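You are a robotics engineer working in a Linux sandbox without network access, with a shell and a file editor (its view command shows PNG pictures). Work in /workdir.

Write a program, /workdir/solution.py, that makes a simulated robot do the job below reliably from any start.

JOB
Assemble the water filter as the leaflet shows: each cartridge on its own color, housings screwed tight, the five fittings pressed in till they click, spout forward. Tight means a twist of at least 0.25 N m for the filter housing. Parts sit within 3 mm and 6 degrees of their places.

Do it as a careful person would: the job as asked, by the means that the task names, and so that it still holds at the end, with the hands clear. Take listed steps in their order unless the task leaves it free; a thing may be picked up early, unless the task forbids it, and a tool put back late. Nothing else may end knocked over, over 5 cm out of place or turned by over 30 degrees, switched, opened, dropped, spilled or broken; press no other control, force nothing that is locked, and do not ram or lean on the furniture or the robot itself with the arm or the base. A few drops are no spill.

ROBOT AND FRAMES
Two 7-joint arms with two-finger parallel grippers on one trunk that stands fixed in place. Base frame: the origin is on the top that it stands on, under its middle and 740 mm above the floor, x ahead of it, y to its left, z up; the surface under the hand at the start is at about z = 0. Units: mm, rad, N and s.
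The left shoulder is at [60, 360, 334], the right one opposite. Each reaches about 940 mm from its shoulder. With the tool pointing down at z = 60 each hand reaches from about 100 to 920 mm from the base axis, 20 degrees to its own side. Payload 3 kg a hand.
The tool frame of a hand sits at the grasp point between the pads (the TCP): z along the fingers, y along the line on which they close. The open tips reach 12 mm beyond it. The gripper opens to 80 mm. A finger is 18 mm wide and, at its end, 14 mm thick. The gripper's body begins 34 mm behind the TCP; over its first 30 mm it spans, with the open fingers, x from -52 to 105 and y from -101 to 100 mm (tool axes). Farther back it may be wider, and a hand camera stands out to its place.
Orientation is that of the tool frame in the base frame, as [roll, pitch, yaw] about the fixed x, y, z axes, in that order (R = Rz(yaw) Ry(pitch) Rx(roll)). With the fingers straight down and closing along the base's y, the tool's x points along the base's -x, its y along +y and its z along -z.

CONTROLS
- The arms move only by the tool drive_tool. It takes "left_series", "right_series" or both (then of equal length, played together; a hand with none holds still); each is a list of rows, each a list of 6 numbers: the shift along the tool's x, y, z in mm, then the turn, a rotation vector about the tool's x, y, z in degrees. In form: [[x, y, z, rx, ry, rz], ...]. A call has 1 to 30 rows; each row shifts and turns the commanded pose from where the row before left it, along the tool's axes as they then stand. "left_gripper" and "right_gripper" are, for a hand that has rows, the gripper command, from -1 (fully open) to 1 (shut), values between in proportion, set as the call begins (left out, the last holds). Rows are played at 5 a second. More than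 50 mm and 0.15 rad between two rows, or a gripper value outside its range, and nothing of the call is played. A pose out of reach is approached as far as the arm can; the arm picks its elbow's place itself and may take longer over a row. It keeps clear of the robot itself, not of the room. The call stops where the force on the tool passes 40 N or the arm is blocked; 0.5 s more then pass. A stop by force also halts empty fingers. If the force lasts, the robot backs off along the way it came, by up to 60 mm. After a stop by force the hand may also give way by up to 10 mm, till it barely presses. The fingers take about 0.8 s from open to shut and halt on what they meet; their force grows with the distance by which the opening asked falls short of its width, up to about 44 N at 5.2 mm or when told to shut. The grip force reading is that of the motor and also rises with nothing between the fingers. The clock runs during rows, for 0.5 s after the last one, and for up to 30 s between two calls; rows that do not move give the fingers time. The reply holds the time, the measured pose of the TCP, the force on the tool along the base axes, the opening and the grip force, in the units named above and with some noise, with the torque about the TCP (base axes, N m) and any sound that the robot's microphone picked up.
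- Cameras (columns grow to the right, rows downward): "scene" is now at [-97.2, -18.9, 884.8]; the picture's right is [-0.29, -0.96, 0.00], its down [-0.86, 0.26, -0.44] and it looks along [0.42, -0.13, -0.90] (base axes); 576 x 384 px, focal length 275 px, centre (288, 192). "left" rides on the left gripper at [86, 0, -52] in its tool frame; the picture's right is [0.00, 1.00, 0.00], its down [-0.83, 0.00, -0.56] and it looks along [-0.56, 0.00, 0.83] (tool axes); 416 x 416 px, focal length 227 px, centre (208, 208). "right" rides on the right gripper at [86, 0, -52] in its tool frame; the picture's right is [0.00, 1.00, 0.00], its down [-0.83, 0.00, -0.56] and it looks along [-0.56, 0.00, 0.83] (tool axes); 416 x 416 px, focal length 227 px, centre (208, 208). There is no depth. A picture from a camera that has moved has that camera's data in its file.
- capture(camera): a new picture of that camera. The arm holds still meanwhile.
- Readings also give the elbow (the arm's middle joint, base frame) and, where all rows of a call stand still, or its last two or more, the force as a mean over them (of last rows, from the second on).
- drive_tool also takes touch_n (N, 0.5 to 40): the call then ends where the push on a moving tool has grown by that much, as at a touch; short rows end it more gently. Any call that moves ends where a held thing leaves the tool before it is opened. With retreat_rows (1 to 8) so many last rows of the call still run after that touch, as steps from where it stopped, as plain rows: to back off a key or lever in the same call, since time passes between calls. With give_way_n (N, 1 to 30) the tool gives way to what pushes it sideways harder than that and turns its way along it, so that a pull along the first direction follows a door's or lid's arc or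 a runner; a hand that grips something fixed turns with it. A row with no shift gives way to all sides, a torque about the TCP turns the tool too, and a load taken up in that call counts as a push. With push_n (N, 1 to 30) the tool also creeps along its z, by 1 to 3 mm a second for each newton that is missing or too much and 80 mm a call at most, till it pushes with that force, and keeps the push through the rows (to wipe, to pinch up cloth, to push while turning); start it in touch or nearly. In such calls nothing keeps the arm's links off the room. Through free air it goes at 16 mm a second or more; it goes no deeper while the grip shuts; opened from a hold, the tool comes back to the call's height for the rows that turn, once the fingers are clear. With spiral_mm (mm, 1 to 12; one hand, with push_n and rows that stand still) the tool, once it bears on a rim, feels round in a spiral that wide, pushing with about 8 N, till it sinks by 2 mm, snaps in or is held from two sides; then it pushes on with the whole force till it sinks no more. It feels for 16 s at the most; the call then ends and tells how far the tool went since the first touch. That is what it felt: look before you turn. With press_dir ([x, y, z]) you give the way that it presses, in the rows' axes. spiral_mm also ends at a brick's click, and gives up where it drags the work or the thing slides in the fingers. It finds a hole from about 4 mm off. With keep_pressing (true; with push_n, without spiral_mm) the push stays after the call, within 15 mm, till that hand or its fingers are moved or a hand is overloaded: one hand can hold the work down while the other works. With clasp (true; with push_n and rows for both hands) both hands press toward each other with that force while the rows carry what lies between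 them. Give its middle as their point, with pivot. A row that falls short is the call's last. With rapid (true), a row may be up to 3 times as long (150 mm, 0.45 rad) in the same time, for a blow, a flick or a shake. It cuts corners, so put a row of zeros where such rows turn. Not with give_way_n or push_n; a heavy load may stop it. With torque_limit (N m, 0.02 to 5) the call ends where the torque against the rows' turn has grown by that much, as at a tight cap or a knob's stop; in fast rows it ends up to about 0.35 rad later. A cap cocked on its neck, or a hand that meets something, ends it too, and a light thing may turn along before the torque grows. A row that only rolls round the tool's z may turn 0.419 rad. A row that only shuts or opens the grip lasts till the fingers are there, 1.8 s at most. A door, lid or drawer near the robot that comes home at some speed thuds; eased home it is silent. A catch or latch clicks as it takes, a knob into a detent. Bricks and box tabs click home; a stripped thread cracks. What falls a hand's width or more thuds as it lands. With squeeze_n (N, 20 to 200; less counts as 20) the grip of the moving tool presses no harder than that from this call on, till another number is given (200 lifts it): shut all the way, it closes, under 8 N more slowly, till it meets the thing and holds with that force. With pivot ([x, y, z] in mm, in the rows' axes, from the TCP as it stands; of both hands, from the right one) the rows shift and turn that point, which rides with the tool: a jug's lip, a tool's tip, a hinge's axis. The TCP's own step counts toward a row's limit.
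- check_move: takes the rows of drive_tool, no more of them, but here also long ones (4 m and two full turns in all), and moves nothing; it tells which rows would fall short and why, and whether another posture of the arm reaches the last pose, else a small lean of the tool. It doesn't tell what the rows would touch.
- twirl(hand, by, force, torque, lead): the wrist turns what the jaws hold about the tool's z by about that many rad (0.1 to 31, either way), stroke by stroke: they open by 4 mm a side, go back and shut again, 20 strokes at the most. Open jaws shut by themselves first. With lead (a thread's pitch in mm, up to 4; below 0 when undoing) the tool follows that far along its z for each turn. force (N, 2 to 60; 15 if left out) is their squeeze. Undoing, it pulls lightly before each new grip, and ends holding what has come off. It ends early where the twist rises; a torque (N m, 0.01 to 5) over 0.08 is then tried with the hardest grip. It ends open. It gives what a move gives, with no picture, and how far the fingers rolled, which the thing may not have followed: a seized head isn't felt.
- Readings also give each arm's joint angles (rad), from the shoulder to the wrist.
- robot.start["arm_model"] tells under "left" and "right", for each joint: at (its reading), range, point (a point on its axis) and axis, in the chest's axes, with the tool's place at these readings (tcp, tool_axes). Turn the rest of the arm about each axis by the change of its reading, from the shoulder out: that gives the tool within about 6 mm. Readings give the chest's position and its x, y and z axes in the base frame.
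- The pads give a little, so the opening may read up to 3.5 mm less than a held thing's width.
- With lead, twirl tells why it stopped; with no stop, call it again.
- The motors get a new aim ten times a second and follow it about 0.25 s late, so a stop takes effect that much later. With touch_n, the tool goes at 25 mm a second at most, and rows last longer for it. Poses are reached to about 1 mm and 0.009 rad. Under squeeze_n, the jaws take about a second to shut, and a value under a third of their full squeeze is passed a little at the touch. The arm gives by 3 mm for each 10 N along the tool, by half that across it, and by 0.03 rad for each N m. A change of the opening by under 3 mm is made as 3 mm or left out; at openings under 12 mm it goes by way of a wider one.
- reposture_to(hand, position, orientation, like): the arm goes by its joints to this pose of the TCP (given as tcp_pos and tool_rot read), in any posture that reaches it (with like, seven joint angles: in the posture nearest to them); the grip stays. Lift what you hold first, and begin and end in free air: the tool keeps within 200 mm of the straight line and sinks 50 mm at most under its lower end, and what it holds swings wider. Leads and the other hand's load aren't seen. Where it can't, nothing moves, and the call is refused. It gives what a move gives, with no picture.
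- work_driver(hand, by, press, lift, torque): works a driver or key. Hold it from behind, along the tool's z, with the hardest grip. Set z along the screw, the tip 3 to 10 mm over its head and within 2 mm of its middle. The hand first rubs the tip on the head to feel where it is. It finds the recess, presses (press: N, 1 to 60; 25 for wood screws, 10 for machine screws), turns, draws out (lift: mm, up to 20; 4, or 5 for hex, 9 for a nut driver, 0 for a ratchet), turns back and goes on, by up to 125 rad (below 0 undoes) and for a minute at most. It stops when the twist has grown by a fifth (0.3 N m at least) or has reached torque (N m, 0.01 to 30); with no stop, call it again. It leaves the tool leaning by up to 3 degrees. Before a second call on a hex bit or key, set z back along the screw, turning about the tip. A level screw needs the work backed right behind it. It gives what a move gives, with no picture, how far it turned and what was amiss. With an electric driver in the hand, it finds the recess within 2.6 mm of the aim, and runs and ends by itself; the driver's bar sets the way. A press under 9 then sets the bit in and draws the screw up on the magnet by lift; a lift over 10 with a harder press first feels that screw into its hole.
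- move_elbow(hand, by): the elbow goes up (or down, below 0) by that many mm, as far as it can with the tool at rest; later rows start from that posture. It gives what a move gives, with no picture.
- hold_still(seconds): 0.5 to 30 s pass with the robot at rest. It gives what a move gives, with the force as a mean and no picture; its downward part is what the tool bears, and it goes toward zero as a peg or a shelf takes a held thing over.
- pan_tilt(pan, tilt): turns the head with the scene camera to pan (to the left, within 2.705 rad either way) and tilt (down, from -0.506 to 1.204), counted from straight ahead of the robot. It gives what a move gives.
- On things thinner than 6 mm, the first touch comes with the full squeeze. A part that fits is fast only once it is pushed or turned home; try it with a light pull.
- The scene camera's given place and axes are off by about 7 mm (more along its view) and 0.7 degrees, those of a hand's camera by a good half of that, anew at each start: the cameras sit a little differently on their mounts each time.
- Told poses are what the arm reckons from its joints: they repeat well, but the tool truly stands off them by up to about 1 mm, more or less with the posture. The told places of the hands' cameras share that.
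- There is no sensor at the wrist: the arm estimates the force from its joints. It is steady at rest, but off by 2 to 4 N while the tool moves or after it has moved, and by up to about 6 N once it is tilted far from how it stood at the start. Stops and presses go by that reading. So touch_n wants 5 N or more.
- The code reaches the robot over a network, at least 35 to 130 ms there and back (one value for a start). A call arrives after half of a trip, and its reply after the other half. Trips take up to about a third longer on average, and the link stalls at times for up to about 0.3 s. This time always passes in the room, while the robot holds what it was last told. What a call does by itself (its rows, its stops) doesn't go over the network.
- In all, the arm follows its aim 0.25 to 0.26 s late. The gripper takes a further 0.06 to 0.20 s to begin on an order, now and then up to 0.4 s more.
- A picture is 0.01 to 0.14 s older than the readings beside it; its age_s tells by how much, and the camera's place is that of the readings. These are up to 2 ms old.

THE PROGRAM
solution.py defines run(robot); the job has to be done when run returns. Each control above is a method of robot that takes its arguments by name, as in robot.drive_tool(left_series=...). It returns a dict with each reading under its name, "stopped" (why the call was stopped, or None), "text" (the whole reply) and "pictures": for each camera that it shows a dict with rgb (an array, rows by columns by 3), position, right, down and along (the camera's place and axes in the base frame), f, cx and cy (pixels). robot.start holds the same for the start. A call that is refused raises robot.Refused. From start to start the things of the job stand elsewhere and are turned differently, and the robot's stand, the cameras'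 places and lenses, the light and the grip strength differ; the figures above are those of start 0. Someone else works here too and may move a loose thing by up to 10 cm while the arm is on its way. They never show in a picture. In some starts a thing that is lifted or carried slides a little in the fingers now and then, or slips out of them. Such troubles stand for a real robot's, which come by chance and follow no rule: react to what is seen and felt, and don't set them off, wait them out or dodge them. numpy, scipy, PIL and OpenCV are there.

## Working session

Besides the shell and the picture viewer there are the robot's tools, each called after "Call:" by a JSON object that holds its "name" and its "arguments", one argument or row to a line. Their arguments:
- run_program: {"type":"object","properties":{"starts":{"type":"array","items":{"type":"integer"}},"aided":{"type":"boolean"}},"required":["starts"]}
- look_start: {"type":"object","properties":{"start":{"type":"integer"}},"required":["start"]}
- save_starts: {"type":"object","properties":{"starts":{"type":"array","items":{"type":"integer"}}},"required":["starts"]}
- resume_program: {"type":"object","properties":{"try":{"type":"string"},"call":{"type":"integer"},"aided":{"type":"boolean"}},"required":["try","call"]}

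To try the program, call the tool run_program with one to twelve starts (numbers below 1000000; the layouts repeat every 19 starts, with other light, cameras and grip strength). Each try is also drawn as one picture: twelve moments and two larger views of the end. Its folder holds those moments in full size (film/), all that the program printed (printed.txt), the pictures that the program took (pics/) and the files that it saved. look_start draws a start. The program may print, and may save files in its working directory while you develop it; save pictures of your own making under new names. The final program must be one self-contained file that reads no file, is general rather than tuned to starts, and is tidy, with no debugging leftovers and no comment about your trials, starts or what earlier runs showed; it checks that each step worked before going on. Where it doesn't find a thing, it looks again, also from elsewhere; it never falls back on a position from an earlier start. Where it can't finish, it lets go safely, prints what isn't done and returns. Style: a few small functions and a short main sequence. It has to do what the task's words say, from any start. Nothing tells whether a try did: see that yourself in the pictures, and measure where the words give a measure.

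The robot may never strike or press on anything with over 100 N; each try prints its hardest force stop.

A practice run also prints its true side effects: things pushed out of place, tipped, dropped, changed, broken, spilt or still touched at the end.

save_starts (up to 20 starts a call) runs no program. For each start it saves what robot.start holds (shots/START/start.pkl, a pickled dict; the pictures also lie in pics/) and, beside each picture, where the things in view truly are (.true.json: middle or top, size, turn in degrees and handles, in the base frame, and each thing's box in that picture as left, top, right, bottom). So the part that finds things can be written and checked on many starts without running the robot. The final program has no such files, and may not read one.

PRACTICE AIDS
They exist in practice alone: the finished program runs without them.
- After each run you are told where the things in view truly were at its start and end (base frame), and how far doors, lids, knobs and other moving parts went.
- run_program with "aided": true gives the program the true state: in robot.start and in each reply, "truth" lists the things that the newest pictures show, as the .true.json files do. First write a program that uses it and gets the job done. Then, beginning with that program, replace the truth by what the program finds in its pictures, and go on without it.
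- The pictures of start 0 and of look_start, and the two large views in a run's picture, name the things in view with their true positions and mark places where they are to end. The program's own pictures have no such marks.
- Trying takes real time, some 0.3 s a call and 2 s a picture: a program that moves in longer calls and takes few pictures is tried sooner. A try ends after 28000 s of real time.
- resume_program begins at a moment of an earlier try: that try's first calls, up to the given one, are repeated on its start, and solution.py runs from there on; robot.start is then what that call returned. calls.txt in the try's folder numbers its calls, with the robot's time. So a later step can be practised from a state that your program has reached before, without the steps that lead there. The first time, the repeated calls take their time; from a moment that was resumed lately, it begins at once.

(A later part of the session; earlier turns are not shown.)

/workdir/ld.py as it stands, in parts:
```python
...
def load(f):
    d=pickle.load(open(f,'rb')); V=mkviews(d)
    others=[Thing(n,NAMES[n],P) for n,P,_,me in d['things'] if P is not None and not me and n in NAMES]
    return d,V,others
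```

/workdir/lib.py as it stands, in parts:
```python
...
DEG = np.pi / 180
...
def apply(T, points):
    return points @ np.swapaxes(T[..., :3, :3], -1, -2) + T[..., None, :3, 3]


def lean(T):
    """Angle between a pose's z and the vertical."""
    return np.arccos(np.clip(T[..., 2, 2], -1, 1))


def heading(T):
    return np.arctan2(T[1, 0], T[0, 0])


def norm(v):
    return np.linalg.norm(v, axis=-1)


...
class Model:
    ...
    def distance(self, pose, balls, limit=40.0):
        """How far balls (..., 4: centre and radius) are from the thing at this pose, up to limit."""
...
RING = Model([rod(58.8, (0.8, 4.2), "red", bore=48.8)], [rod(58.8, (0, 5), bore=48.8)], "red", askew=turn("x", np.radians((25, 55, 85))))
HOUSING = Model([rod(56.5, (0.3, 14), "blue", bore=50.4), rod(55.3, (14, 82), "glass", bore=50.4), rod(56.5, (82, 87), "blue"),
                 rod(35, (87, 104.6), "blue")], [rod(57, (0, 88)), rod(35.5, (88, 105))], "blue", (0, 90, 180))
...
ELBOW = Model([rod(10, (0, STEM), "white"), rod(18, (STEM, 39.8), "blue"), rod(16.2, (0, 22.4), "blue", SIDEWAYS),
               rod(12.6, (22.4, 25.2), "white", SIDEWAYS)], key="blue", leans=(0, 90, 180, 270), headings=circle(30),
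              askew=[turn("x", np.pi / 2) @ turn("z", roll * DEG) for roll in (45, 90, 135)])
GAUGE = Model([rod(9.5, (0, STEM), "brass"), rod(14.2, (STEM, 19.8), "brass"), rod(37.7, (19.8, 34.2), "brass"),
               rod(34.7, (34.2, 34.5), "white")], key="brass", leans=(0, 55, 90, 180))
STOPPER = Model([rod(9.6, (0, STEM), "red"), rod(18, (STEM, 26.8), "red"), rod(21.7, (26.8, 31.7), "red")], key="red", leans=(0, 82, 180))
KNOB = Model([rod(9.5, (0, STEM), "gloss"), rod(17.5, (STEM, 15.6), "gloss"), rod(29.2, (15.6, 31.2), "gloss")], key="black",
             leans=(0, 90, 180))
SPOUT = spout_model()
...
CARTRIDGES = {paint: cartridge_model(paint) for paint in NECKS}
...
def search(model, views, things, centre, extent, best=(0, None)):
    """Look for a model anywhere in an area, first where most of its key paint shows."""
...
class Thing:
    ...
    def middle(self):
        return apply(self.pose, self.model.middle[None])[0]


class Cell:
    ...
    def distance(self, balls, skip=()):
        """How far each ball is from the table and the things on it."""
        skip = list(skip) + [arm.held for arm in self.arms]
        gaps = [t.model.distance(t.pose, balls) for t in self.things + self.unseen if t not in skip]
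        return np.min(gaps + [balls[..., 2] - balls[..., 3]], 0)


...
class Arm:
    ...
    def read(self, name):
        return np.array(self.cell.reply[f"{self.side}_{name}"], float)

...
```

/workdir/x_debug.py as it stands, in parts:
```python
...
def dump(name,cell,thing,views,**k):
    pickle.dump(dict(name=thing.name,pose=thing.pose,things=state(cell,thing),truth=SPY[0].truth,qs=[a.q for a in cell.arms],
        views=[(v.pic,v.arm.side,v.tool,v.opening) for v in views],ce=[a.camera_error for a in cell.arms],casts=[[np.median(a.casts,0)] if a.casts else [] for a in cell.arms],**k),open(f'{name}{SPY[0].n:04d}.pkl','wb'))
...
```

```bash
cd /workdir && for s in 47 53; do echo "== $s"; awk '/MOVE inlet elbow/{f=1} f' runs/026_start$s/out.txt | grep -v "refit filter base\|lowered\|survey filter base\|survey peg" | cut -c1-190 | tail -62; done
```

```text
== 47
 #856 refit tap knob 0.49>0.53 by [ 0.6 -0.5  0. ] 0.0deg; at [ 355. -295.   26.] lean 0 err [-0.8 -2.4 -0.4] tilt 0
  #872 t1761 drive r [254.7  86.3  79.2] F [0. 1. 4.] op 29.3 stopped in row 7: touch
  #873 t1775 drive20 r [251.9  78.9  67.3] F [1. 0. 2.] op 28.5 the right went: [-2.9, -7.5, -11.8] stopped in row 8: sank/held
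  #874 t1777 drive22 r [251.8  78.8  67.2] F [-0. -4. 22.] op 28.1 
  #875 t1779 drive30 r [251.8  78.7  67.2] F [-1. -6. 30.] op 28.1 
 #889 see tap knob 0.19 at [252.  90.  54.] lean 90 err [196.3  66.4  38.8] tilt 90 
 #894 see tap knob 0.31 at [274.  -5.  15.] lean 90 err [217.8 -28.8  -0.4] tilt 90 (170, 170)
 #907 see tap knob 0.14 at [274.  -7.  15.] lean 90 err [218.4 -31.1  -0.4] tilt 90 
 #924 survey tap knob 0.35 [152. 831.  15.] lean 90 
 #934 see tap knob 0.14 at [155. 848.  15.] lean 90 err [ 99.3 824.3  -0.4] tilt 90 
  #934 SETBACK it was not found
tap knob: it was not found
 #952 survey tap knob 0.29 [311. -31.  26.] lean 0 
 #952 survey filter spout 0.52 [ 294. -241.   75.] lean 2 
 #964 see tap knob 0.20 at [302. -21.  25.] lean 90 err [246.2 -44.7   9.6] tilt 90 
#964 t1947 MOVE tap knob: right tilt -45 w29/10 cost 0.4,1.9,2.5 rise 44,44 -> filter base [258.  90.  41.] lean 0
 #969 refit tap knob 0.14>0.20 by [ 3.3 -3.4  0. ] 0.0deg; at [305. -24.  25.] lean 90 err [249.5 -48.1   9.6] tilt 90
  #972 t1962 drive r [312.5 -31.1  30.3] F [ 0. -0.  1.] op 39.5 stopped in row 6: touch
  #972 SETBACK the hand met something on its way down
tap knob: the hand met something on its way down
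 #991 survey tap knob 0.29 [309. -32.  26.] lean 0 
 #991 survey filter spout 0.50 [ 294. -241.   75.] lean 2 
 #1003 see tap knob 0.19 at [301. -22.  25.] lean 90 err [244.5 -45.8   9.6] tilt 90 
 #1008 see tap knob 0.29 at [316. -33.  25.] lean 90 err [260.4 -57.3   9.6] tilt 90 (170, 170)
 #1018 see tap knob 0.19 at [305. -31.  25.] lean 90 err [249.  -55.1   9.6] tilt 90 
 #1034 survey tap knob 0.37 [132. 824.  15.] lean 90 
 #1045 see tap knob 0.15 at [114. 807.  16.] lean 0 err [ 57.7 782.6   0.6] tilt 90 
  #1045 SETBACK it was not found
tap knob: it was not found
 #1063 survey tap knob 0.24 [ 429. -505.   15.] lean 90 
 #1063 survey filter spout 0.48 [ 294. -241.   76.] lean 1 
 #1073 see tap knob 0.12 at [ 433. -516.   15.] lean 90 err [ 376.6 -539.7   -0.4] tilt 90 
 #1078 see tap knob 0.25 at [ 531. -557.   16.] lean 0 err [ 475.4 -581.4    0.6] tilt 90 (170, 170)
 #1086 see tap knob 0.13 at [ 530. -578.   15.] lean 90 err [ 474.2 -601.5   -0.4] tilt 90 
 #1102 survey tap knob 0.25 [ 402. -517.   15.] lean 90 
 #1115 see tap knob 0.13 at [ 389. -516.   15.] lean 90 err [ 333.5 -539.9   -0.4] tilt 90 
  #1115 SETBACK it was not found
tap knob: it was not found
 #1131 survey tap knob 0.29 [317. -35.  25.] lean 90 
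 #1131 survey filter spout 0.56 [ 294. -241.   75.] lean 2 
 #1143 see tap knob 0.16 at [307. -29.  25.] lean 90 err [251.2 -53.3   9.5] tilt 90 
 #1148 see tap knob 0.27 at [317. -34.  25.] lean 90 err [260.6 -57.6   9.6] tilt 90 (170, 170)
 #1158 see tap knob 0.17 at [316. -25.  25.] lean 90 err [259.5 -48.5   9.6] tilt 90 
 #1174 survey tap knob 0.41 [649. 802.  15.] lean 90 
 #1186 see tap knob 0.19 at [659. 819.  15.] lean 90 err [603.5 795.1  -0.4] tilt 90 
  #1186 SETBACK it was not found
tap knob: it was not found
 #1204 survey tap knob 0.28 [311. -33.  26.] lean 0 
 #1204 survey filter spout 0.54 [ 293. -242.   75.] lean 2 
 #1218 see tap knob 0.20 at [302. -21.  25.] lean 90 err [246.4 -45.1   9.6] tilt 90 
 #1223 see tap knob 0.30 at [308. -33.  26.] lean 180 err [252.3 -57.   10.6] tilt 90 (170, 170)
 #1234 see tap knob 0.20 at [309. -27.  25.] lean 90 err [253.3 -51.3   9.6] tilt 90 
 #1251 survey tap knob 0.40 [320. 830.  16.] lean 180 
 #1259 see tap knob 0.17 at [298. 835.  15.] lean 90 err [242.3 811.2  -0.4] tilt 90 
  #1259 SETBACK it was not found
tap knob: it was not found
 #1277 survey tap knob 0.30 [311. -33.  26.] lean 0 
 #1277 survey filter spout 0.57 [ 294. -241.   75.] lean 1 
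  #1277 SETBACK a step of the leaflet could not be finished
Stopped: a step of the leaflet could not be finished
Not done: tap knob, filter spout
END t2517 real 3567 cpu 449
== 53
 #802 refit inlet elbow 0.14>0.67 by [4.  0.4 0. ] 0.0deg; at [ 328. -323.   33.] lean 0 hd 62 err [ 3.8  0.4 -2.5] tilt 0 yaw -26
  #819 t1622 drive r [265.4  16.3  71.6] F [ 2. -2.  2.] op 34.0 stopped in row 15: touch
  #820 t1624 drive22 r [265.6  16.8  70.3] F [ 2. -9. 22.] op 34.0 heard: snap
 #832 see inlet elbow 0.76 at [265.  17.  62.] lean 0 hd 90 err [ 2.9  0.3 -0.4] tilt 0 yaw 0 
 #847 see pressure gauge 0.50 at [ 293. -371.   27.] lean 0 err [ 0.3 -0.7 -0.8] tilt 0 
#847 t1671 MOVE pressure gauge: left tilt -10 w38/10 cost 0.1,0.2,0.8 rise 68,44 -> filter base [264. -47.  41.] lean 0
 #851 refit pressure gauge 0.58>0.56 by [-0.2 -0.4  0. ] 0.0deg; at [ 293. -371.   27.] lean 0 err [ 0.1 -1.1 -0.8] tilt 0
  #867 t1707 drive l [262.1 -47.5  81.5] F [ 0.  1. -2.] op 36.8 stopped in row 9: touch
  #868 t1710 drive20 l [262.  -47.2  71.5] F [-1.  1. -0.] op 36.8 the left went: [-0.3, 0.0, -9.9] heard: snap stopped in row 8: sank/held
 #881 see pressure gauge 0.60 at [262. -48.  59.] lean 0 err [-0.2 -0.9 -0.3] tilt 0 
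 #897 see flush stopper 0.72 at [ 266. -433.   20.] lean 82 err [ 0.6 -0.4  0.5] tilt 82 
 #906 see filter spout 0.65 at [ 297. -489.   74.] lean 2 hd -0 err [ 2.6  0.1 -0.4] tilt 2 yaw 0 
#906 t1778 MOVE filter spout: right tilt 45 w9/10 cost 1.0,0.0,1.6 rise 68,68 -> peg board [ 319. -330.   14.] lean 0
 #909 refit filter spout 0.48>0.47 by [ 0.4 -0.3  0. ] 0.0deg; at [ 297. -489.   74.] lean 2 hd -0 err [ 2.9 -0.2 -0.4] tilt 2 yaw 0
 #917 refit peg board 0.16>0.42 by [2.4 1.  0. ] 0.3deg; at [ 357. -405.   13.] lean 0 hd 0 err [ 1.9 -0.6 -0.2] tilt 0 yaw 0
  #920 t1800 drive r [ 321.9 -328.9  106.9] F [1. 1. 1.] op 8.8 stopped in row 7: touch
  #921 t1806 drive8 r [ 322.1 -331.5   95. ] F [0. 1. 2.] op 8.8 the right went: [0.2, -2.8, -12.0] stopped in row 8: sank/held
 #934 see flush stopper 0.71 at [ 267. -434.   20.] lean 82 err [ 1.6 -0.9  0.5] tilt 82 
#934 t1826 MOVE flush stopper: right tilt 90 w32/5 cost 4.0,1.9,0.6 rise 44,44 -> None [400. 184.  17.] lean 82
 #938 refit flush stopper 0.50>0.72 by [-0.9  0.7  0. ] 0.0deg; at [ 266. -433.   20.] lean 82 err [ 0.7 -0.3  0.5] tilt 82
  #957 t1862 drive r [403.2 198.8  28.4] F [-1. -2.  0.] op 31.4 stopped in row 8: touch
 #966 see flush stopper 0.61 at [401. 201.  20.] lean 78 err [2.7 1.  0.7] tilt 83 
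#966 t1876 MOVE flush stopper: left tilt 60 w22/10 cost 0.5,0.8,6.8 rise 44,44 -> filter base [ 263. -103.   41.] lean 0
 #974 refit flush stopper 0.14>0.79 by [-2.5 -0.   0. ] 0.0deg; at [398. 201.  20.] lean 78 err [0.1 1.  0.7] tilt 83
  #990 t1918 drive l [ 254.1 -108.5   81.1] F [-0. -0.  2.] op 20.4 stopped in row 5: touch
  #991 t1921 drive20 l [ 251.8 -108.4   70.4] F [-0.  1.  2.] op 20.4 the left went: [-2.1, 0.4, -10.7] heard: snap stopped in row 8: sank/held
 #1002 see flush stopper 0.85 at [ 261. -103.   56.] lean 0 err [ 0.1 -0.3 -0.8] tilt 0 
 #1014 see tap knob 0.47 at [ 310. -275.   26.] lean 0 err [ 0.7 -0.1 -0.4] tilt 0 
 #1024 see filter spout 0.66 at [ 307. -307.   73.] lean 3 hd -59 err [-0.5 -1.5 -0.6] tilt 3 yaw -60 
#1024 t1988 MOVE filter spout: right tilt 75 w9/10 cost 1.3,0.0,0.0 rise 68,68 -> peg board [ 319. -490.   14.] lean 0
 #1032 refit filter spout 0.21>0.51 by [2.7 0.7 0. ] 0.0deg; at [ 309. -307.   73.] lean 3 hd -59 err [ 2.2 -0.8 -0.6] tilt 3 yaw -60
  #1037 t2012 drive r [ 319.6 -327.   153.6] F [ 0.  2. -0.] op 0.0 stopped in row 5: the held thing left the tool
  #1037 SETBACK it slipped out of the fingers
tap knob: it slipped out of the fingers
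 #1055 survey tap knob 0.41 [ 292. -258.   16.] lean 0 
 #1055 survey filter spout 0.41 [ 315. -285.   20.] lean 90 
 #1067 see tap knob 0.33 at [ 301. -246.   14.] lean 76 err [ 2.2 14.3 -3.8] tilt 105 
tap knob: no way of gripping it was found
 #1084 survey tap knob 0.38 [ 292. -262.   27.] lean 173 
 #1084 survey filter spout 0.40 [ 315. -284.   20.] lean 90 
 #1100 see tap knob 0.30 at [ 295. -258.   18.] lean 100 err [-3.8  2.4 -0.2] tilt 105 
tap knob: no way of gripping it was found
 #1117 survey tap knob 0.37 [ 289. -263.   16.] lean 180 
 #1117 survey filter spout 0.42 [ 315. -285.   20.] lean 90 
 #1134 see tap knob 0.32 at [ 298. -258.   15.] lean 90 err [-0.6  2.  -3.4] tilt 105 
tap knob: no way of gripping it was found
 #1151 survey tap knob 0.41 [ 293. -258.   16.] lean 0 
 #1151 survey filter spout 0.39 [ 316. -285.   20.] lean 90 
 #1169 see tap knob 0.29 at [ 305. -245.   15.] lean 90 err [ 6.5 14.5 -3.4] tilt 105 
tap knob: no way of gripping it was found
 #1186 survey tap knob 0.40 [ 291. -259.   16.] lean 0 
 #1186 survey filter spout 0.40 [ 315. -285.   20.] lean 90 
 #1203 see tap knob 0.31 at [ 296. -257.   16.] lean 0 err [-2.7  2.9 -2.4] tilt 105 
 #1211 see filter spout 0.40 at [ 315. -285.   18.] lean 98 hd 26 err [-0.3 -0.5 -0.2] tilt 98 yaw 180 
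  slow plan 37
tap knob: no way of gripping it was found
 #1228 survey tap knob 0.41 [ 415. -756.   16.] lean 0 
 #1228 survey filter spout 0.45 [ 315. -284.   20.] lean 90 
  #1228 SETBACK a step of the leaflet could not be finished
Stopped: a step of the leaflet could not be finished
Not done: tap knob, filter spout
END t2447 real 3518 cpu 519
```

```bash
cd /workdir && cat > st_elbow.py <<'E'
import glob,re,sys
name=sys.argv[1]
for f in sorted(glob.glob('runs/02[2-9]_*/out.txt')+glob.glob('runs/03*_*/out.txt')):
    L=open(f).read().split('\n')
    for i,l in enumerate(L):
        if 'MOVE '+name in l and 'filter base' in l:
            pre=[x for x in L[:i] if 'see '+name in x][-1]; post=[x for x in L[i:] if 'see '+name in x][:1]
            j=next((k for k in range(i+1,len(L)) if ' see ' in L[k]),len(L))
            ops=re.findall(r'op ([\d.]+)',' '.join(L[i:j])); rf=[x for x in L[i:j] if 'refit '+name in x]
            base=[x for x in L[i:j] if 'refit filter base' in x]
            g=lambda s:re.search(r'hd (-?\d+) err (.*) tilt (\d+) yaw (-?\d+)',s).groups()
            try: print(f[5:16],re.search(r': (\w+ tilt \S+ w\S+)',l).group(1),'pre',g(pre)[0],g(pre)[3],'t',g(pre)[2],'err',g(rf[0])[1],'op',ops,'post',g(post[0])[0],g(post[0])[3],'base',g(base[0])[3],'spiral' if any('went' in x for x in L[i:j]) else '')
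            except Exception as e: print(f,'-')
E
python3 st_elbow.py "inlet elbow"; python3 st_elbow.py "filter spout"
```

```text
023_start21 right tilt -10 w34/10 pre 93 3 t 0 err [-0.3  2.7 -1.9] op ['33.8', '33.8'] post 90 0 base 0 spiral
023_start22 right tilt -10 w34/10 pre 34 -58 t 0 err [ 3.8 -1.9 -2.2] op ['34.0', '34.0'] post 88 -2 base -1 
023_start24 right tilt -10 w34/10 pre 94 3 t 0 err [-1.4  2.6 -1.8] op ['34.0', '34.0', '34.0'] post 90 -1 base -1 spiral
023_start29 right tilt -10 w34/10 pre -143 126 t 0 err [-2.1  0.3 -0. ] op ['33.6', '33.9'] post 90 -1 base 0 spiral
023_start31 right tilt -10 w34/10 pre 96 4 t 0 err [ 0.3 -0.5 -1.2] op ['33.9'] post 88 -2 base 0 
023_start32 right tilt 45 w34/10 pre -28 240 t 0 err [ 2.1  2.1 -1.1] op ['33.1', '33.1'] post 88 -2 base 0 spiral
023_start33 right tilt 32 w34/10 pre -143 124 t 0 err [-0.8  0.7 -2.7] op ['34.2', '34.2', '34.2'] post 87 -3 base 0 spiral
023_start35 left tilt -10 w34/10 pre 92 3 t 0 err [-0.8 -0.5 -0.4] op ['33.9', '33.9'] post 91 0 base 0 spiral
023_start36 right tilt 45 w18/10 pre 30 -61 t 0 err [-0.9 -2.2 -1.3] op ['16.8', '16.8'] post 93 3 base 0 spiral
023_start37 right tilt 32 w34/10 pre 93 3 t 0 err [-2.2 -1.8 -2.4] op ['33.7', '33.7'] post 90 0 base 0 spiral
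026_start38 right tilt -10 w34/10 pre 125 32 t 0 err [-0.9  2.9 -0.7] op ['33.9', '34.2'] post 99 10 base 0 spiral
026_start39 right tilt -10 w34/10 pre 123 32 t 0 err [ 4.2  0.8 -2.1] op ['34.0', '34.0', '34.0'] post 88 -2 base -2 
026_start42 right tilt 45 w34/10 pre 95 5 t 0 err [ 0.8 -1.2 -2.7] op ['33.1', '33.1'] post 92 2 base 1 spiral
026_start44 right tilt -10 w34/10 pre 124 35 t 0 err [ 2.3 -0.4 -1.8] op ['33.9', '33.9'] post 91 0 base 0 
026_start45 right tilt -10 w34/10 pre 32 -58 t 0 err [-1.7 -0.6 -2.1] op ['34.1', '34.1', '34.1'] post 91 0 base 0 
026_start46 right tilt -10 w34/10 pre -88 180 t 0 err [-0.1 -1.6 -0.7] op ['33.8', '33.8'] post 88 -4 base 0 spiral
026_start47 right tilt -10 w34/10 pre 32 -59 t 0 err [-1.8 -2.3 -1.6] op ['34.2', '34.2'] post 92 1 base -2 spiral
026_start49 right tilt 32 w34/10 pre -155 115 t 0 err [-0.5 -2.8 -1.9] op ['33.6', '33.6'] post 89 0 base 0 spiral
026_start53 right tilt -10 w34/10 pre 62 -26 t 0 err [ 3.8  0.4 -2.5] op ['34.0', '34.0'] post 90 0 base -1 
026_start54 left tilt -10 w34/10 pre 93 3 t 0 err [-1.9 -0.4  0.9] op ['33.8', '33.8'] post 92 1 base 1 spiral
026_start55 left tilt -10 w34/10 pre 90 2 t 0 err [-0.9  0.1 -1.1] op ['33.9', '33.9'] post 92 2 base 0 spiral
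026_start56 right tilt 32 w34/10 pre 91 1 t 0 err [-1.4 -1.7 -2.3] op ['33.7', '33.7'] post 90 -1 base -1 spiral
023_start21 left tilt -15 w9/10 pre 0 -1 t 2 err [-0.2 -0.3 -0.5] op ['9.5', '9.5'] post 1 -1 base 0 
023_start22 left tilt -15 w9/10 pre -2 0 t 2 err [-1.2  0.5 -1. ] op ['9.7', '9.7'] post -1 0 base -1 
023_start24 left tilt -15 w9/10 pre 3 2 t 2 err [-0.8  0.7 -0.9] op ['9.5', '9.5'] post 1 0 base -1 
023_start29 left tilt -15 w9/10 pre 1 1 t 2 err [0.9 0.4 0.3] op ['9.6', '9.6'] post 1 0 base 0 
023_start31 left tilt -15 w9/10 pre 1 2 t 2 err [-3.  -0.3 -1. ] op ['9.6', '9.6'] post -0 1 base 0 
023_start32 left tilt 0 w9/10 pre -32 -30 t 3 err [-0.5  0.5 -1.1] op ['9.6', '9.6'] post -1 0 base 0 
023_start33 left tilt 0 w9/10 pre 2 2 t 2 err [ 0.1  0.5 -0.2] op ['9.7', '9.7'] post -2 -2 base 0 
runs/023_start35/out.txt -
023_start37 left tilt 0 w9/10 pre 0 1 t 2 err [-0.1  1.1 -0.4] op ['9.6', '9.6'] post 3 2 base 0 
024_start35 right tilt 75 w9/10 pre 112 6 t 93 err [0.9 0.9 0.1] op ['8.2', '8.2'] post 13 16 base 0 spiral
025_start35 left tilt 0 w9/10 pre 63 62 t 3 err [-0.4 -0.9 -0.4] op ['9.8'] post -1 -1 base 0 
026_start39 left tilt -15 w9/10 pre -30 -31 t 3 err [-0.5  0.6  0.6] op ['9.6', '9.6'] post -1 -2 base -2 
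026_start42 left tilt 0 w9/10 pre 1 0 t 2 err [-0.8 -0.  -0.5] op ['9.5', '9.5'] post 0 0 base 1 
026_start44 left tilt -15 w9/10 pre -29 -29 t 3 err [-0.4  0.4 -0.4] op ['9.6', '9.6'] post 1 1 base 0 
026_start45 left tilt -15 w9/10 pre -1 0 t 2 err [-0.4 -1.1 -0.5] op ['9.6', '9.6'] post -1 0 base 0 
026_start46 left tilt -15 w9/10 pre -1 0 t 2 err [-1.5  0.3 -0.6] op ['9.7', '9.7'] post -0 0 base 0 
026_start49 right tilt -15 w9/10 pre 1 0 t 2 err [ 0.4 -1.9 -0.5] op ['9.6', '9.6'] post -3 -1 base 0 
026_start54 left tilt 0 w9/10 pre -30 -30 t 3 err [ 0.6 -0.2  0.7] op ['9.7', '9.7'] post 3 4 base 1 spiral
026_start55 left tilt 0 w9/10 pre -29 -28 t 3 err [ 0.  -0.3 -0.5] op ['9.6', '9.6'] post 1 0 base 0 
026_start56 left tilt 0 w9/10 pre -1 0 t 2 err [ 0.4 -0.5  0.2] op ['9.5', '9.5'] post -0 0 base -1 
```

```bash
cd /workdir && sed -n '/#84[0-9] see tap/,/#889/p' runs/026_start47/out.txt | cut -c1-200; ls runs/026_start47 | grep "v08[5-9]" | tr '\n' ' '; ls runs/026_start38 | grep "v06[3-7]" | tr '\n' ' '; cat mont.py; grep -n "^ *65[2-9]\|^#65[2-9]" runs/026_start38/calls.txt | cut -c1-300
```

```text
v0850.jpg v0853.jpg v0856.jpg v0869.jpg v0880.jpg v0885.jpg v0889.jpg v0891.jpg v0894.jpg v0898.jpg v0632.jpg v0636.jpg v0640.jpg v0654.jpg v0662.jpg v0667.jpg v0670.jpg v0673.jpg v0675.jpg v0677.jpg import sys,cv2,numpy as np
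def mont(files,out,cols=3,scale=1.0,rot=False):
    ims=[]
    for f in files:
        im=cv2.imread(f) if isinstance(f,str) else f
        if rot: im=np.ascontiguousarray(im[::-1,::-1])
        im=cv2.resize(im,None,fx=scale,fy=scale,interpolation=cv2.INTER_CUBIC)
        if isinstance(f,str): cv2.putText(im,f.split('/')[-1],(4,14),0,.5,(0,255,255),1)
        ims.append(im)
    h=max(i.shape[0] for i in ims); w=max(i.shape[1] for i in ims)
    rows=(len(ims)+cols-1)//cols
    M=np.zeros((rows*h,cols*w,3),np.uint8)
    for k,i in enumerate(ims): M[k//cols*h:k//cols*h+i.shape[0],k%cols*w:k%cols*w+i.shape[1]]=i
    cv2.imwrite(out,M)
if __name__=='__main__':
    mont(sys.argv[5:],sys.argv[1],int(sys.argv[2]),float(sys.argv[3]),sys.argv[4]=='1')
652:652 1347.6 s reposture_to
653:653 1349.5 s reposture_to
654:654 1349.6 s capture
655:655 1350.6 s drive_tool
656:656 1352.0 s drive_tool
657:657 1354.2 s drive_tool
658:658 1358.7 s drive_tool
659:659 1359.9 s drive_tool
```

```bash
cd /workdir && python3 mont.py v/m.jpg 3 0.6 0 runs/026_start38/v0640.jpg runs/026_start38/v0654.jpg $(ls runs/026_start44/v*.jpg | awk -v n=$(grep -A3 "MOVE inlet elbow.*filter base" runs/026_start44/out.txt | grep -o "#[0-9]* refit filter base" | grep -o "[0-9]*") '{ if (index($0,sprintf("v%04d",n))) print }') runs/026_start47/v0856.jpg runs/026_start47/v0869.jpg runs/026_start47/v0880.jpg; grep -B1 -A9 "MOVE tap knob" runs/026_start47/out.txt | head -14 | cut -c1-200
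```

```text
 #853 see tap knob 0.55 at [ 355. -295.   26.] lean 0 err [-1.5 -1.8 -0.4] tilt 0 
#853 t1730 MOVE tap knob: right tilt 45 w29/10 cost 0.4,0.0,0.0 rise 44,44 -> filter base [257.  89.  41.] lean 0
 #856 refit tap knob 0.49>0.53 by [ 0.6 -0.5  0. ] 0.0deg; at [ 355. -295.   26.] lean 0 err [-0.8 -2.4 -0.4] tilt 0
 #869 refit filter base 0.50>0.56 by [ 0.2 -0.8  0. ] 0.6deg; at [302. 143.  32.] lean 0 hd -2 err [-1.6 -2.3 -0.5] tilt 0 yaw -2
  #872 t1761 drive r [254.7  86.3  79.2] F [0. 1. 4.] op 29.3 stopped in row 7: touch
  #872 lowered 15.1 [ 0.1 -0.5]
  #873 t1775 drive20 r [251.9  78.9  67.3] F [1. 0. 2.] op 28.5 the right went: [-2.9, -7.5, -11.8] stopped in row 8: sank/held
  #874 t1777 drive22 r [251.8  78.8  67.2] F [-0. -4. 22.] op 28.1 
  #875 t1779 drive30 r [251.8  78.7  67.2] F [-1. -6. 30.] op 28.1 
 #889 refit filter base 0.52>0.52 by [ 0.6 -0.5  0. ] 0.4deg; at [303. 143.  32.] lean 0 hd -2 err [-1.1 -2.  -0.5] tilt 0 yaw -2
 #889 see tap knob 0.19 at [252.  90.  54.] lean 90 err [196.3  66.4  38.8] tilt 90 
--
 #964 see tap knob 0.20 at [302. -21.  25.] lean 90 err [246.2 -44.7   9.6] tilt 90 
#964 t1947 MOVE tap knob: right tilt -45 w29/10 cost 0.4,1.9,2.5 rise 44,44 -> filter base [258.  90.  41.] lean 0
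```

View /workdir/v/m.jpg

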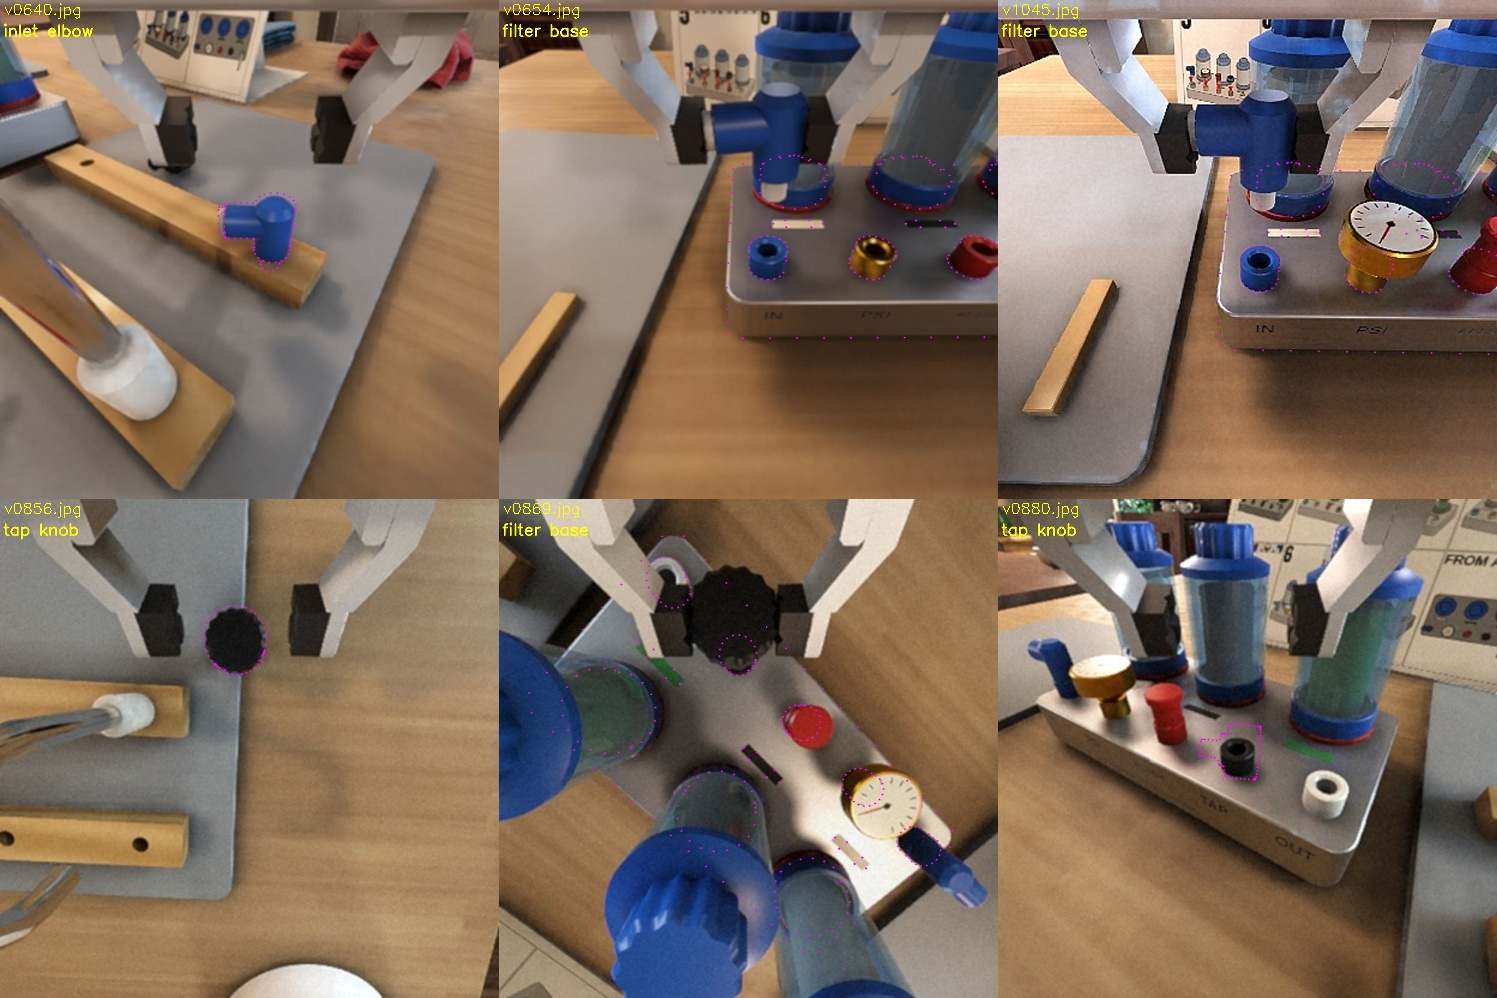

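```bash
cd /workdir && cat ld.py; cat > st_hand.py <<'E'
from lib import *
import glob,pickle,re
np.set_printoptions(precision=1,suppress=True,linewidth=200)
M={'seal ring':RING,'filter housing':HOUSING,'inlet elbow':ELBOW,'pressure gauge':GAUGE,'flush stopper':STOPPER,'tap knob':KNOB,'filter spout':SPOUT,'sediment cartridge':CARTRIDGES['white'],'carbon cartridge':CARTRIDGES['black'],'mineral cartridge':CARTRIDGES['green']}
rows=[]
for f in sorted(glob.glob('runs/02[3-9]_*/r*.pkl')):
    d=pickle.load(open(f,'rb'))
    if d['name'] not in('filter base','peg board'): continue
    pic,side,tool,op=d['views'][0]
    c=[(n,P) for n,P,*_ in d['things'] if n in M and P is not None and norm(P[:3,3]-tool[:3,3])<120 and M[n].distance(P,np.r_[tool[:3,3],0][None])[0]<12 and apply(P,M[n].middle[None])[0,2]>60]
    if not c or op>60: continue
    n,P=min(c,key=lambda x:M[x[0]].distance(x[1],np.r_[tool[:3,3],0][None])[0]); m=apply(P,M[n].middle[None])[0]
    T=[t for t in d['truth'] if t['name']==n]
    if not T: continue
    t=min(T,key=lambda t:norm(m-t['centre'])); e=(t['centre']-m)@tool[:3,:3]
    if norm(e)>30: continue
    tilt=min(t['tilt'],180-t['tilt']); dy=0 if M[n].round else (t['yaw']+90+90*(n=='inlet elbow')-heading(P)/DEG+180)%360-180
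    rows.append((f,n,e,tilt,dy,lean(tool)/DEG,op))
pickle.dump(rows,open('v/inhand.pkl','wb'))
print(len(rows))
for n in M:
    R=[r for r in rows if r[1]==n]; print(n,len(R),'rms',np.sqrt(np.mean([r[2]**2 for r in R],0)),'tilt med',np.median([r[3] for r in R]))
for f,n,e,tilt,dy,ln,op in rows:
    if n!='seal ring' and (norm(e)>4.5 or tilt>4 or abs(dy)>4): print(f[5:],n,e,'tilt',tilt,'dyaw %.0f'%dy,'tool %.0f'%(180-ln),op)
E
export OMP_NUM_THREADS=1; python3 st_hand.py
```

```text
"load dumps of the harness"
from ds import *
import fake
NAMES={'seal ring':RING,'filter housing':HOUSING,'sediment cartridge':CARTRIDGES['white'],'carbon cartridge':CARTRIDGES['black'],'mineral cartridge':CARTRIDGES['green'],'inlet elbow':ELBOW,'pressure gauge':GAUGE,'flush stopper':STOPPER,'tap knob':KNOB,'filter spout':SPOUT,'filter base':BASE,'peg board':PEG_BOARD,'rib board':RIB_BOARD,'leaflet':LEAFLET,'pole':POLE,'pedestal':PEDESTAL}
def mkviews(d):
    arms={k:A(k) for k in('left','right')}; V=[]
    for a,c in zip(arms.values(),d['ce']): a.camera_error=c
    for a,c in zip(arms.values(),d.get('casts') or ([np.zeros(2)],[np.zeros(2)])): a.casts=list(c)
    for pic,side,tool,op in d['views']:
        a=arms[side]; a.pose=tool; a.op=op; v=View(pic,a); v.rgb=pic['rgb']; V.append(v)
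    return V
def load(f):
    d=pickle.load(open(f,'rb')); V=mkviews(d)
    others=[Thing(n,NAMES[n],P) for n,P,_,me in d['things'] if P is not None and not me and n in NAMES]
    return d,V,others
345
seal ring 69 rms [1.6 0.8 0.6] tilt med 1.0
filter housing 66 rms [1.5 0.7 1.2] tilt med 1.0
inlet elbow 49 rms [1.6 0.4 1.1] tilt med 1.0
pressure gauge 21 rms [1.4 0.7 1. ] tilt med 1.0
flush stopper 25 rms [1.4 0.5 0.9] tilt med 2.0
tap knob 21 rms [1.4 0.6 1.3] tilt med 1.0
filter spout 27 rms [1.1 0.7 1.2] tilt med 0.0
sediment cartridge 22 rms [1.4 0.6 0.6] tilt med 0.0
carbon cartridge 23 rms [3.8 0.4 1.5] tilt med 0.0
mineral cartridge 22 rms [1.1 0.5 0.9] tilt med 0.0
023_start22/r0281.pkl carbon cartridge [4.9 0.6 0.7] tilt 0 dyaw 0 tool 0 37.5
023_start29/r0707.pkl pressure gauge [-0.2  0.3 -1.7] tilt 5 dyaw 0 tool 60 36.8
023_start32/r0246.pkl carbon cartridge [-6.1  0.6  4.2] tilt 0 dyaw 0 tool 0 37.0
023_start32/r0589.pkl inlet elbow [4.8 0.7 1.3] tilt 0 dyaw 0 tool 45 33.1
023_start33/r0271.pkl carbon cartridge [ 8.7  0.5 -3.4] tilt 0 dyaw 0 tool 0 38.2
023_start37/r0240.pkl carbon cartridge [ 9.7  0.  -3.3] tilt 0 dyaw 0 tool 0 36.7
023_start37/r0332.pkl carbon cartridge [ 8.5  0.4 -2.4] tilt 0 dyaw 0 tool 0 37.7
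024_start35/r0026.pkl filter spout [ 0.4 -0.8 -0.8] tilt 0 dyaw 5 tool 75 8.2
026_start38/r0654.pkl inlet elbow [ 2.6 -0.3 -2. ] tilt 2 dyaw 9 tool 10 33.9
026_start38/r0977.pkl tap knob [0.8 0.2 4.9] tilt 2 dyaw 0 tool 60 28.1
026_start45/r0436.pkl filter housing [-0.3 -0.4  7.2] tilt 2 dyaw 0 tool 0 34.2
026_start49/r0502.pkl inlet elbow [-0.3 -0.3 -0.8] tilt 1 dyaw -5 tool 20 33.8
026_start49/r0586.pkl pressure gauge [ 1.3 -0.5 -0.4] tilt 6 dyaw 0 tool 32 37.2
```

```bash
cd /workdir; cat > st_spiral.py <<'E'
import glob,re,numpy as np,collections
S=collections.defaultdict(list)
for f in sorted(glob.glob('runs/02[3-9]_*/out.txt')+glob.glob('runs/03*_*/out.txt')):
    L=open(f).read().split('\n'); cur=None
    for i,l in enumerate(L):
        m=re.search(r'MOVE ([\w ]+): (\w+) tilt (\S+) (w\S+).*-> ([\w ]+) \[',l)
        if m: cur=m.groups(); S[cur[0].split()[-1],cur[4]].append(None); continue
        m=re.search(r'went: \[(.*?)\](.*)',l)
        if m and cur:
            w=np.array(eval(m.group(1))); d=np.hypot(*w[:2]); S[cur[0].split()[-1],cur[4]][-1]=d
            if d>3.5 or 'sank/held' not in l and 'snap' not in l: print(f[5:16],cur,l[2:7],w,m.group(2)[:90])
for k,v in sorted(S.items()):
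    d=[x for x in v if x is not None]
    if d: print(k,len(v),len(d),np.round(np.percentile(d,[50,90,100]),1))
E
python3 st_spiral.py; grep -h SETBACK runs/02[36]_*/out.txt | sed 's/.*SETBACK//' | sort | uniq -c
```

```text
023_start21 ('filter housing', 'right', '0', 'w35/10', 'filter base') #389  [-0.1 -0.2 -0.2] 
023_start21 ('filter housing', 'right', '0', 'w35/10', 'filter base') #450  [ 0.4 -1.8 -0.1] 
023_start22 ('filter housing', 'right', '0', 'w35/10', 'filter base') #412  [-0.8  0.2 -0.2] 
023_start22 ('pressure gauge', 'right', '32', 'w38/10', 'filter base') #695  [ -4.9  -0.1 -12.1]  heard: snap stopped in row 8: sank/held
023_start29 ('filter housing', 'right', '0', 'w35/10', 'filter base') #543  [ 0.1  0.  -0.2] 
023_start29 ('pressure gauge', 'right', '60', 'w38/10', 'filter base') #711  [  3.8   1.3 -12.6]  heard: snap stopped in row 8: sank/held
023_start29 ('tap knob', 'right', '45', 'w29/10', 'filter base') #837  [  4.1  -0.2 -11.4]  heard: snap stopped in row 8: sank/held
023_start31 ('filter housing', 'right', '0', 'w35/10', 'filter base') #450  [-0.5 -0.2  0. ] 
023_start31 ('filter housing', 'right', '0', 'w35/10', 'filter base') #609  [-1.1 -1.6  0. ] 
023_start31 ('inlet elbow', 'left', '60', 'w34/10', 'peg board') #690  [  2.6   2.5 -12.1]  stopped in row 8: sank/held
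023_start32 ('carbon cartridge', 'right', '0', 'w37/10', 'filter base') #250  [ -5.5   0.4 -25. ]  stopped in row 8: sank/held
023_start32 ('filter housing', 'right', '0', 'w35/10', 'filter base') #423  [ 0.  -0.1  0. ] 
023_start33 ('filter housing', 'right', '0', 'w35/10', 'filter base') #468  [ 0.  -0.4  0. ] 
023_start33 ('filter housing', 'right', '0', 'w35/10', 'filter base') #545  [ 0.1 -0.1  0. ] 
023_start35 ('filter housing', 'right', '0', 'w35/10', 'filter base') #395  [-1.9 -0.3  0. ] 
023_start35 ('filter housing', 'left', '0', 'w35/10', 'filter base') #459  [0.1 0.1 0. ] 
023_start36 ('filter housing', 'left', '0', 'w35/10', 'filter base') #450  [-0.1 -0.1 -0.1] 
023_start36 ('filter housing', 'left', '0', 'w35/10', 'filter base') #512  [-0.4  0.1 -0.2] 
023_start36 ('flush stopper', 'right', '60', 'w22/10', 'filter base') #878  [-1.4  6.2 -3.8] 
023_start37 ('carbon cartridge', 'right', '0', 'w37/10', 'filter base') #244  [-5.   2.3 -0.1] 
023_start37 ('carbon cartridge', 'right', '0', 'w37/10', 'filter base') #336  [  5.3   0.7 -11.7]  stopped in row 8: sank/held
023_start37 ('filter housing', 'right', '0', 'w35/10', 'filter base') #477  [-0.1 -0.1 -0.4] 
023_start37 ('inlet elbow', 'left', '60', 'w34/10', 'peg board') #653  [  1.4   4.5 -11.9]  stopped in row 8: sank/held
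026_start38 ('filter housing', 'left', '0', 'w35/10', 'filter base') #429  [ 0.   0.3 -0.3] 
026_start38 ('filter spout', 'right', '60', 'w9/10', 'peg board') #553  [ 0.7 -3.4 -1.1] 
026_start38 ('inlet elbow', 'right', '60', 'w34/10', 'peg board') #622  [ -0.4  -4.6 -12.3]  stopped in row 8: sank/held
026_start38 ('tap knob', 'right', '60', 'w29/10', 'peg board') #981  [  3.5  -5.  -11.8]  stopped in row 8: sank/held
026_start39 ('filter housing', 'right', '0', 'w35/10', 'filter base') #375  [-2.8  3.2 -5.1]  stopped in row 8: sank/held
026_start39 ('filter housing', 'right', '0', 'w35/10', 'filter base') #495  [-1.8 -2.8 -0.1] 
026_start39 ('pressure gauge', 'right', '32', 'w38/10', 'filter base') #565  [ -4.9  -0.2 -12. ]  heard: snap stopped in row 8: sank/held
026_start39 ('tap knob', 'right', '45', 'w29/10', 'filter base') #697  [ -2.9  -2.1 -12.1]  heard: snap stopped in row 8: sank/held
026_start42 ('filter housing', 'right', '0', 'w35/10', 'filter base') #327  [-4.   0.9 -0.2] 
026_start42 ('inlet elbow', 'left', '60', 'w34/10', 'peg board') #532  [-1.8  1.6 -0.6] 
026_start44 ('filter housing', 'right', '0', 'w35/10', 'filter base') #492  [-0.3  0.1 -0.1] 
026_start44 ('filter housing', 'right', '0', 'w35/10', 'filter base') #566  [ 0.   0.  -0.2] 
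026_start45 ('filter housing', 'right', '0', 'w35/10', 'filter base') #354  [-0.2  0.1  0. ] 
026_start46 ('filter housing', 'right', '0', 'w35/10', 'filter base') #379  [-0.3 -0.1 -0.1] 
026_start46 ('filter housing', 'right', '0', 'w35/10', 'filter base') #436  [-0.1 -0.1 -0.1] 
026_start46 ('inlet elbow', 'left', '0', 'w34/10', 'peg board') #572  [-7.   3.9 -0.5] 
026_start46 ('flush stopper', 'right', '60', 'w22/10', 'filter base') #839  [ 4.5  5.5 -3.5] 
026_start47 ('carbon cartridge', 'right', '0', 'w37/10', 'filter base') #257  [-0.8  1.  -0.1] 
026_start47 ('filter housing', 'right', '0', 'w35/10', 'filter base') #604  [-0.6 -1.8 -0.1] 
026_start47 ('tap knob', 'right', '45', 'w29/10', 'filter base') #873  [ -2.9  -7.5 -11.8]  stopped in row 8: sank/held
026_start49 ('filter housing', 'left', '0', 'w35/10', 'filter base') #266  [-2.3  1.3 -0.1] 
026_start49 ('filter housing', 'right', '0', 'w35/10', 'filter base') #334  [ 0.  -0.1 -0.1] 
026_start49 ('flush stopper', 'right', '60', 'w22/5', 'filter base') #644  [  1.2   3.3 -14. ]  heard: snap stopped in row 8: sank/held
026_start53 ('carbon cartridge', 'left', '0', 'w37/10', 'filter base') #331  [-0.3  1.  -0.4] 
026_start53 ('filter housing', 'right', '0', 'w35/10', 'filter base') #461  [-1.1  0.4  0. ] 
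026_start53 ('filter housing', 'left', '0', 'w35/10', 'filter base') #630  [-0.9  0.1 -0.1] 
026_start54 ('filter housing', 'left', '0', 'w35/10', 'filter base') #510  [-0.1  0.1 -0.1] 
026_start54 ('filter housing', 'right', '0', 'w35/10', 'filter base') #572  [-1.8  1.1 -0.4] 
026_start55 ('filter housing', 'left', '0', 'w35/10', 'filter base') #390  [ 0.  -0.1 -0.1] 
026_start56 ('flush stopper', 'right', '-45', 'w22/10', 'filter base') #744  [ 5.3 -1.6 -3.7] 
('cartridge', 'filter base') 71 14 [2.6 5.5 5.5]
('elbow', 'filter base') 22 16 [1.6 2.8 3.3]
('elbow', 'peg board') 28 24 [2.4 4.3 8. ]
('gauge', 'filter base') 21 12 [2.2 4.8 4.9]
('housing', 'filter base') 68 66 [0.2 2.8 4.3]
('knob', 'filter base') 22 14 [1.2 3.9 8. ]
('knob', 'peg board') 2 1 [6.1 6.1 6.1]
('spout', 'filter base') 20 2 [1.7 1.9 2. ]
('spout', 'peg board') 9 6 [1.3 3.1 3.5]
('stopper', 'filter base') 25 21 [1.3 5.5 7.1]
('stopper', 'peg board') 1 1 [1.2 1.2 1.2]
      7  a step of the leaflet could not be finished
      4  it did not go in
      6  it has snapped in askew
     13  it slipped out of the fingers
      8  it was not found
      1  the arm was stopped on its way
      1  the filter housing is not where it was
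      5  the fingers did not close on it
      2  the hand could not be lifted
      9  the hand met something on its way down
      1  the inlet elbow is not where it was
      1  the pressure gauge is not where it was
      7  the seal ring is not where it was
     11  there is no free place to look from
```

```bash
cd /workdir && ls runs/026_start53 | grep "v1[02]" | tr '\n' ' '; python3 mont.py v/m.jpg 3 0.6 0 runs/026_start53/v1032.jpg $(ls runs/026_start53/v10[56]*.jpg | tail -3) $(ls runs/026_start53/v12[01]*.jpg | tail -2)
```

```text
v1002.jpg v1005.jpg v1010.jpg v1014.jpg v1016.jpg v1019.jpg v1024.jpg v1032.jpg v1042.jpg v1044.jpg v1046.jpg v1051.jpg v1053.jpg v1055.jpg v1061.jpg v1063.jpg v1067.jpg v1071.jpg v1073.jpg v1075.jpg v1080.jpg v1082.jpg v1084.jpg v1088.jpg v1097.jpg v1203.jpg v1205.jpg v1209.jpg v1211.jpg v1215.jpg v1217.jpg v1219.jpg v1224.jpg v1226.jpg v1228.jpg 
```

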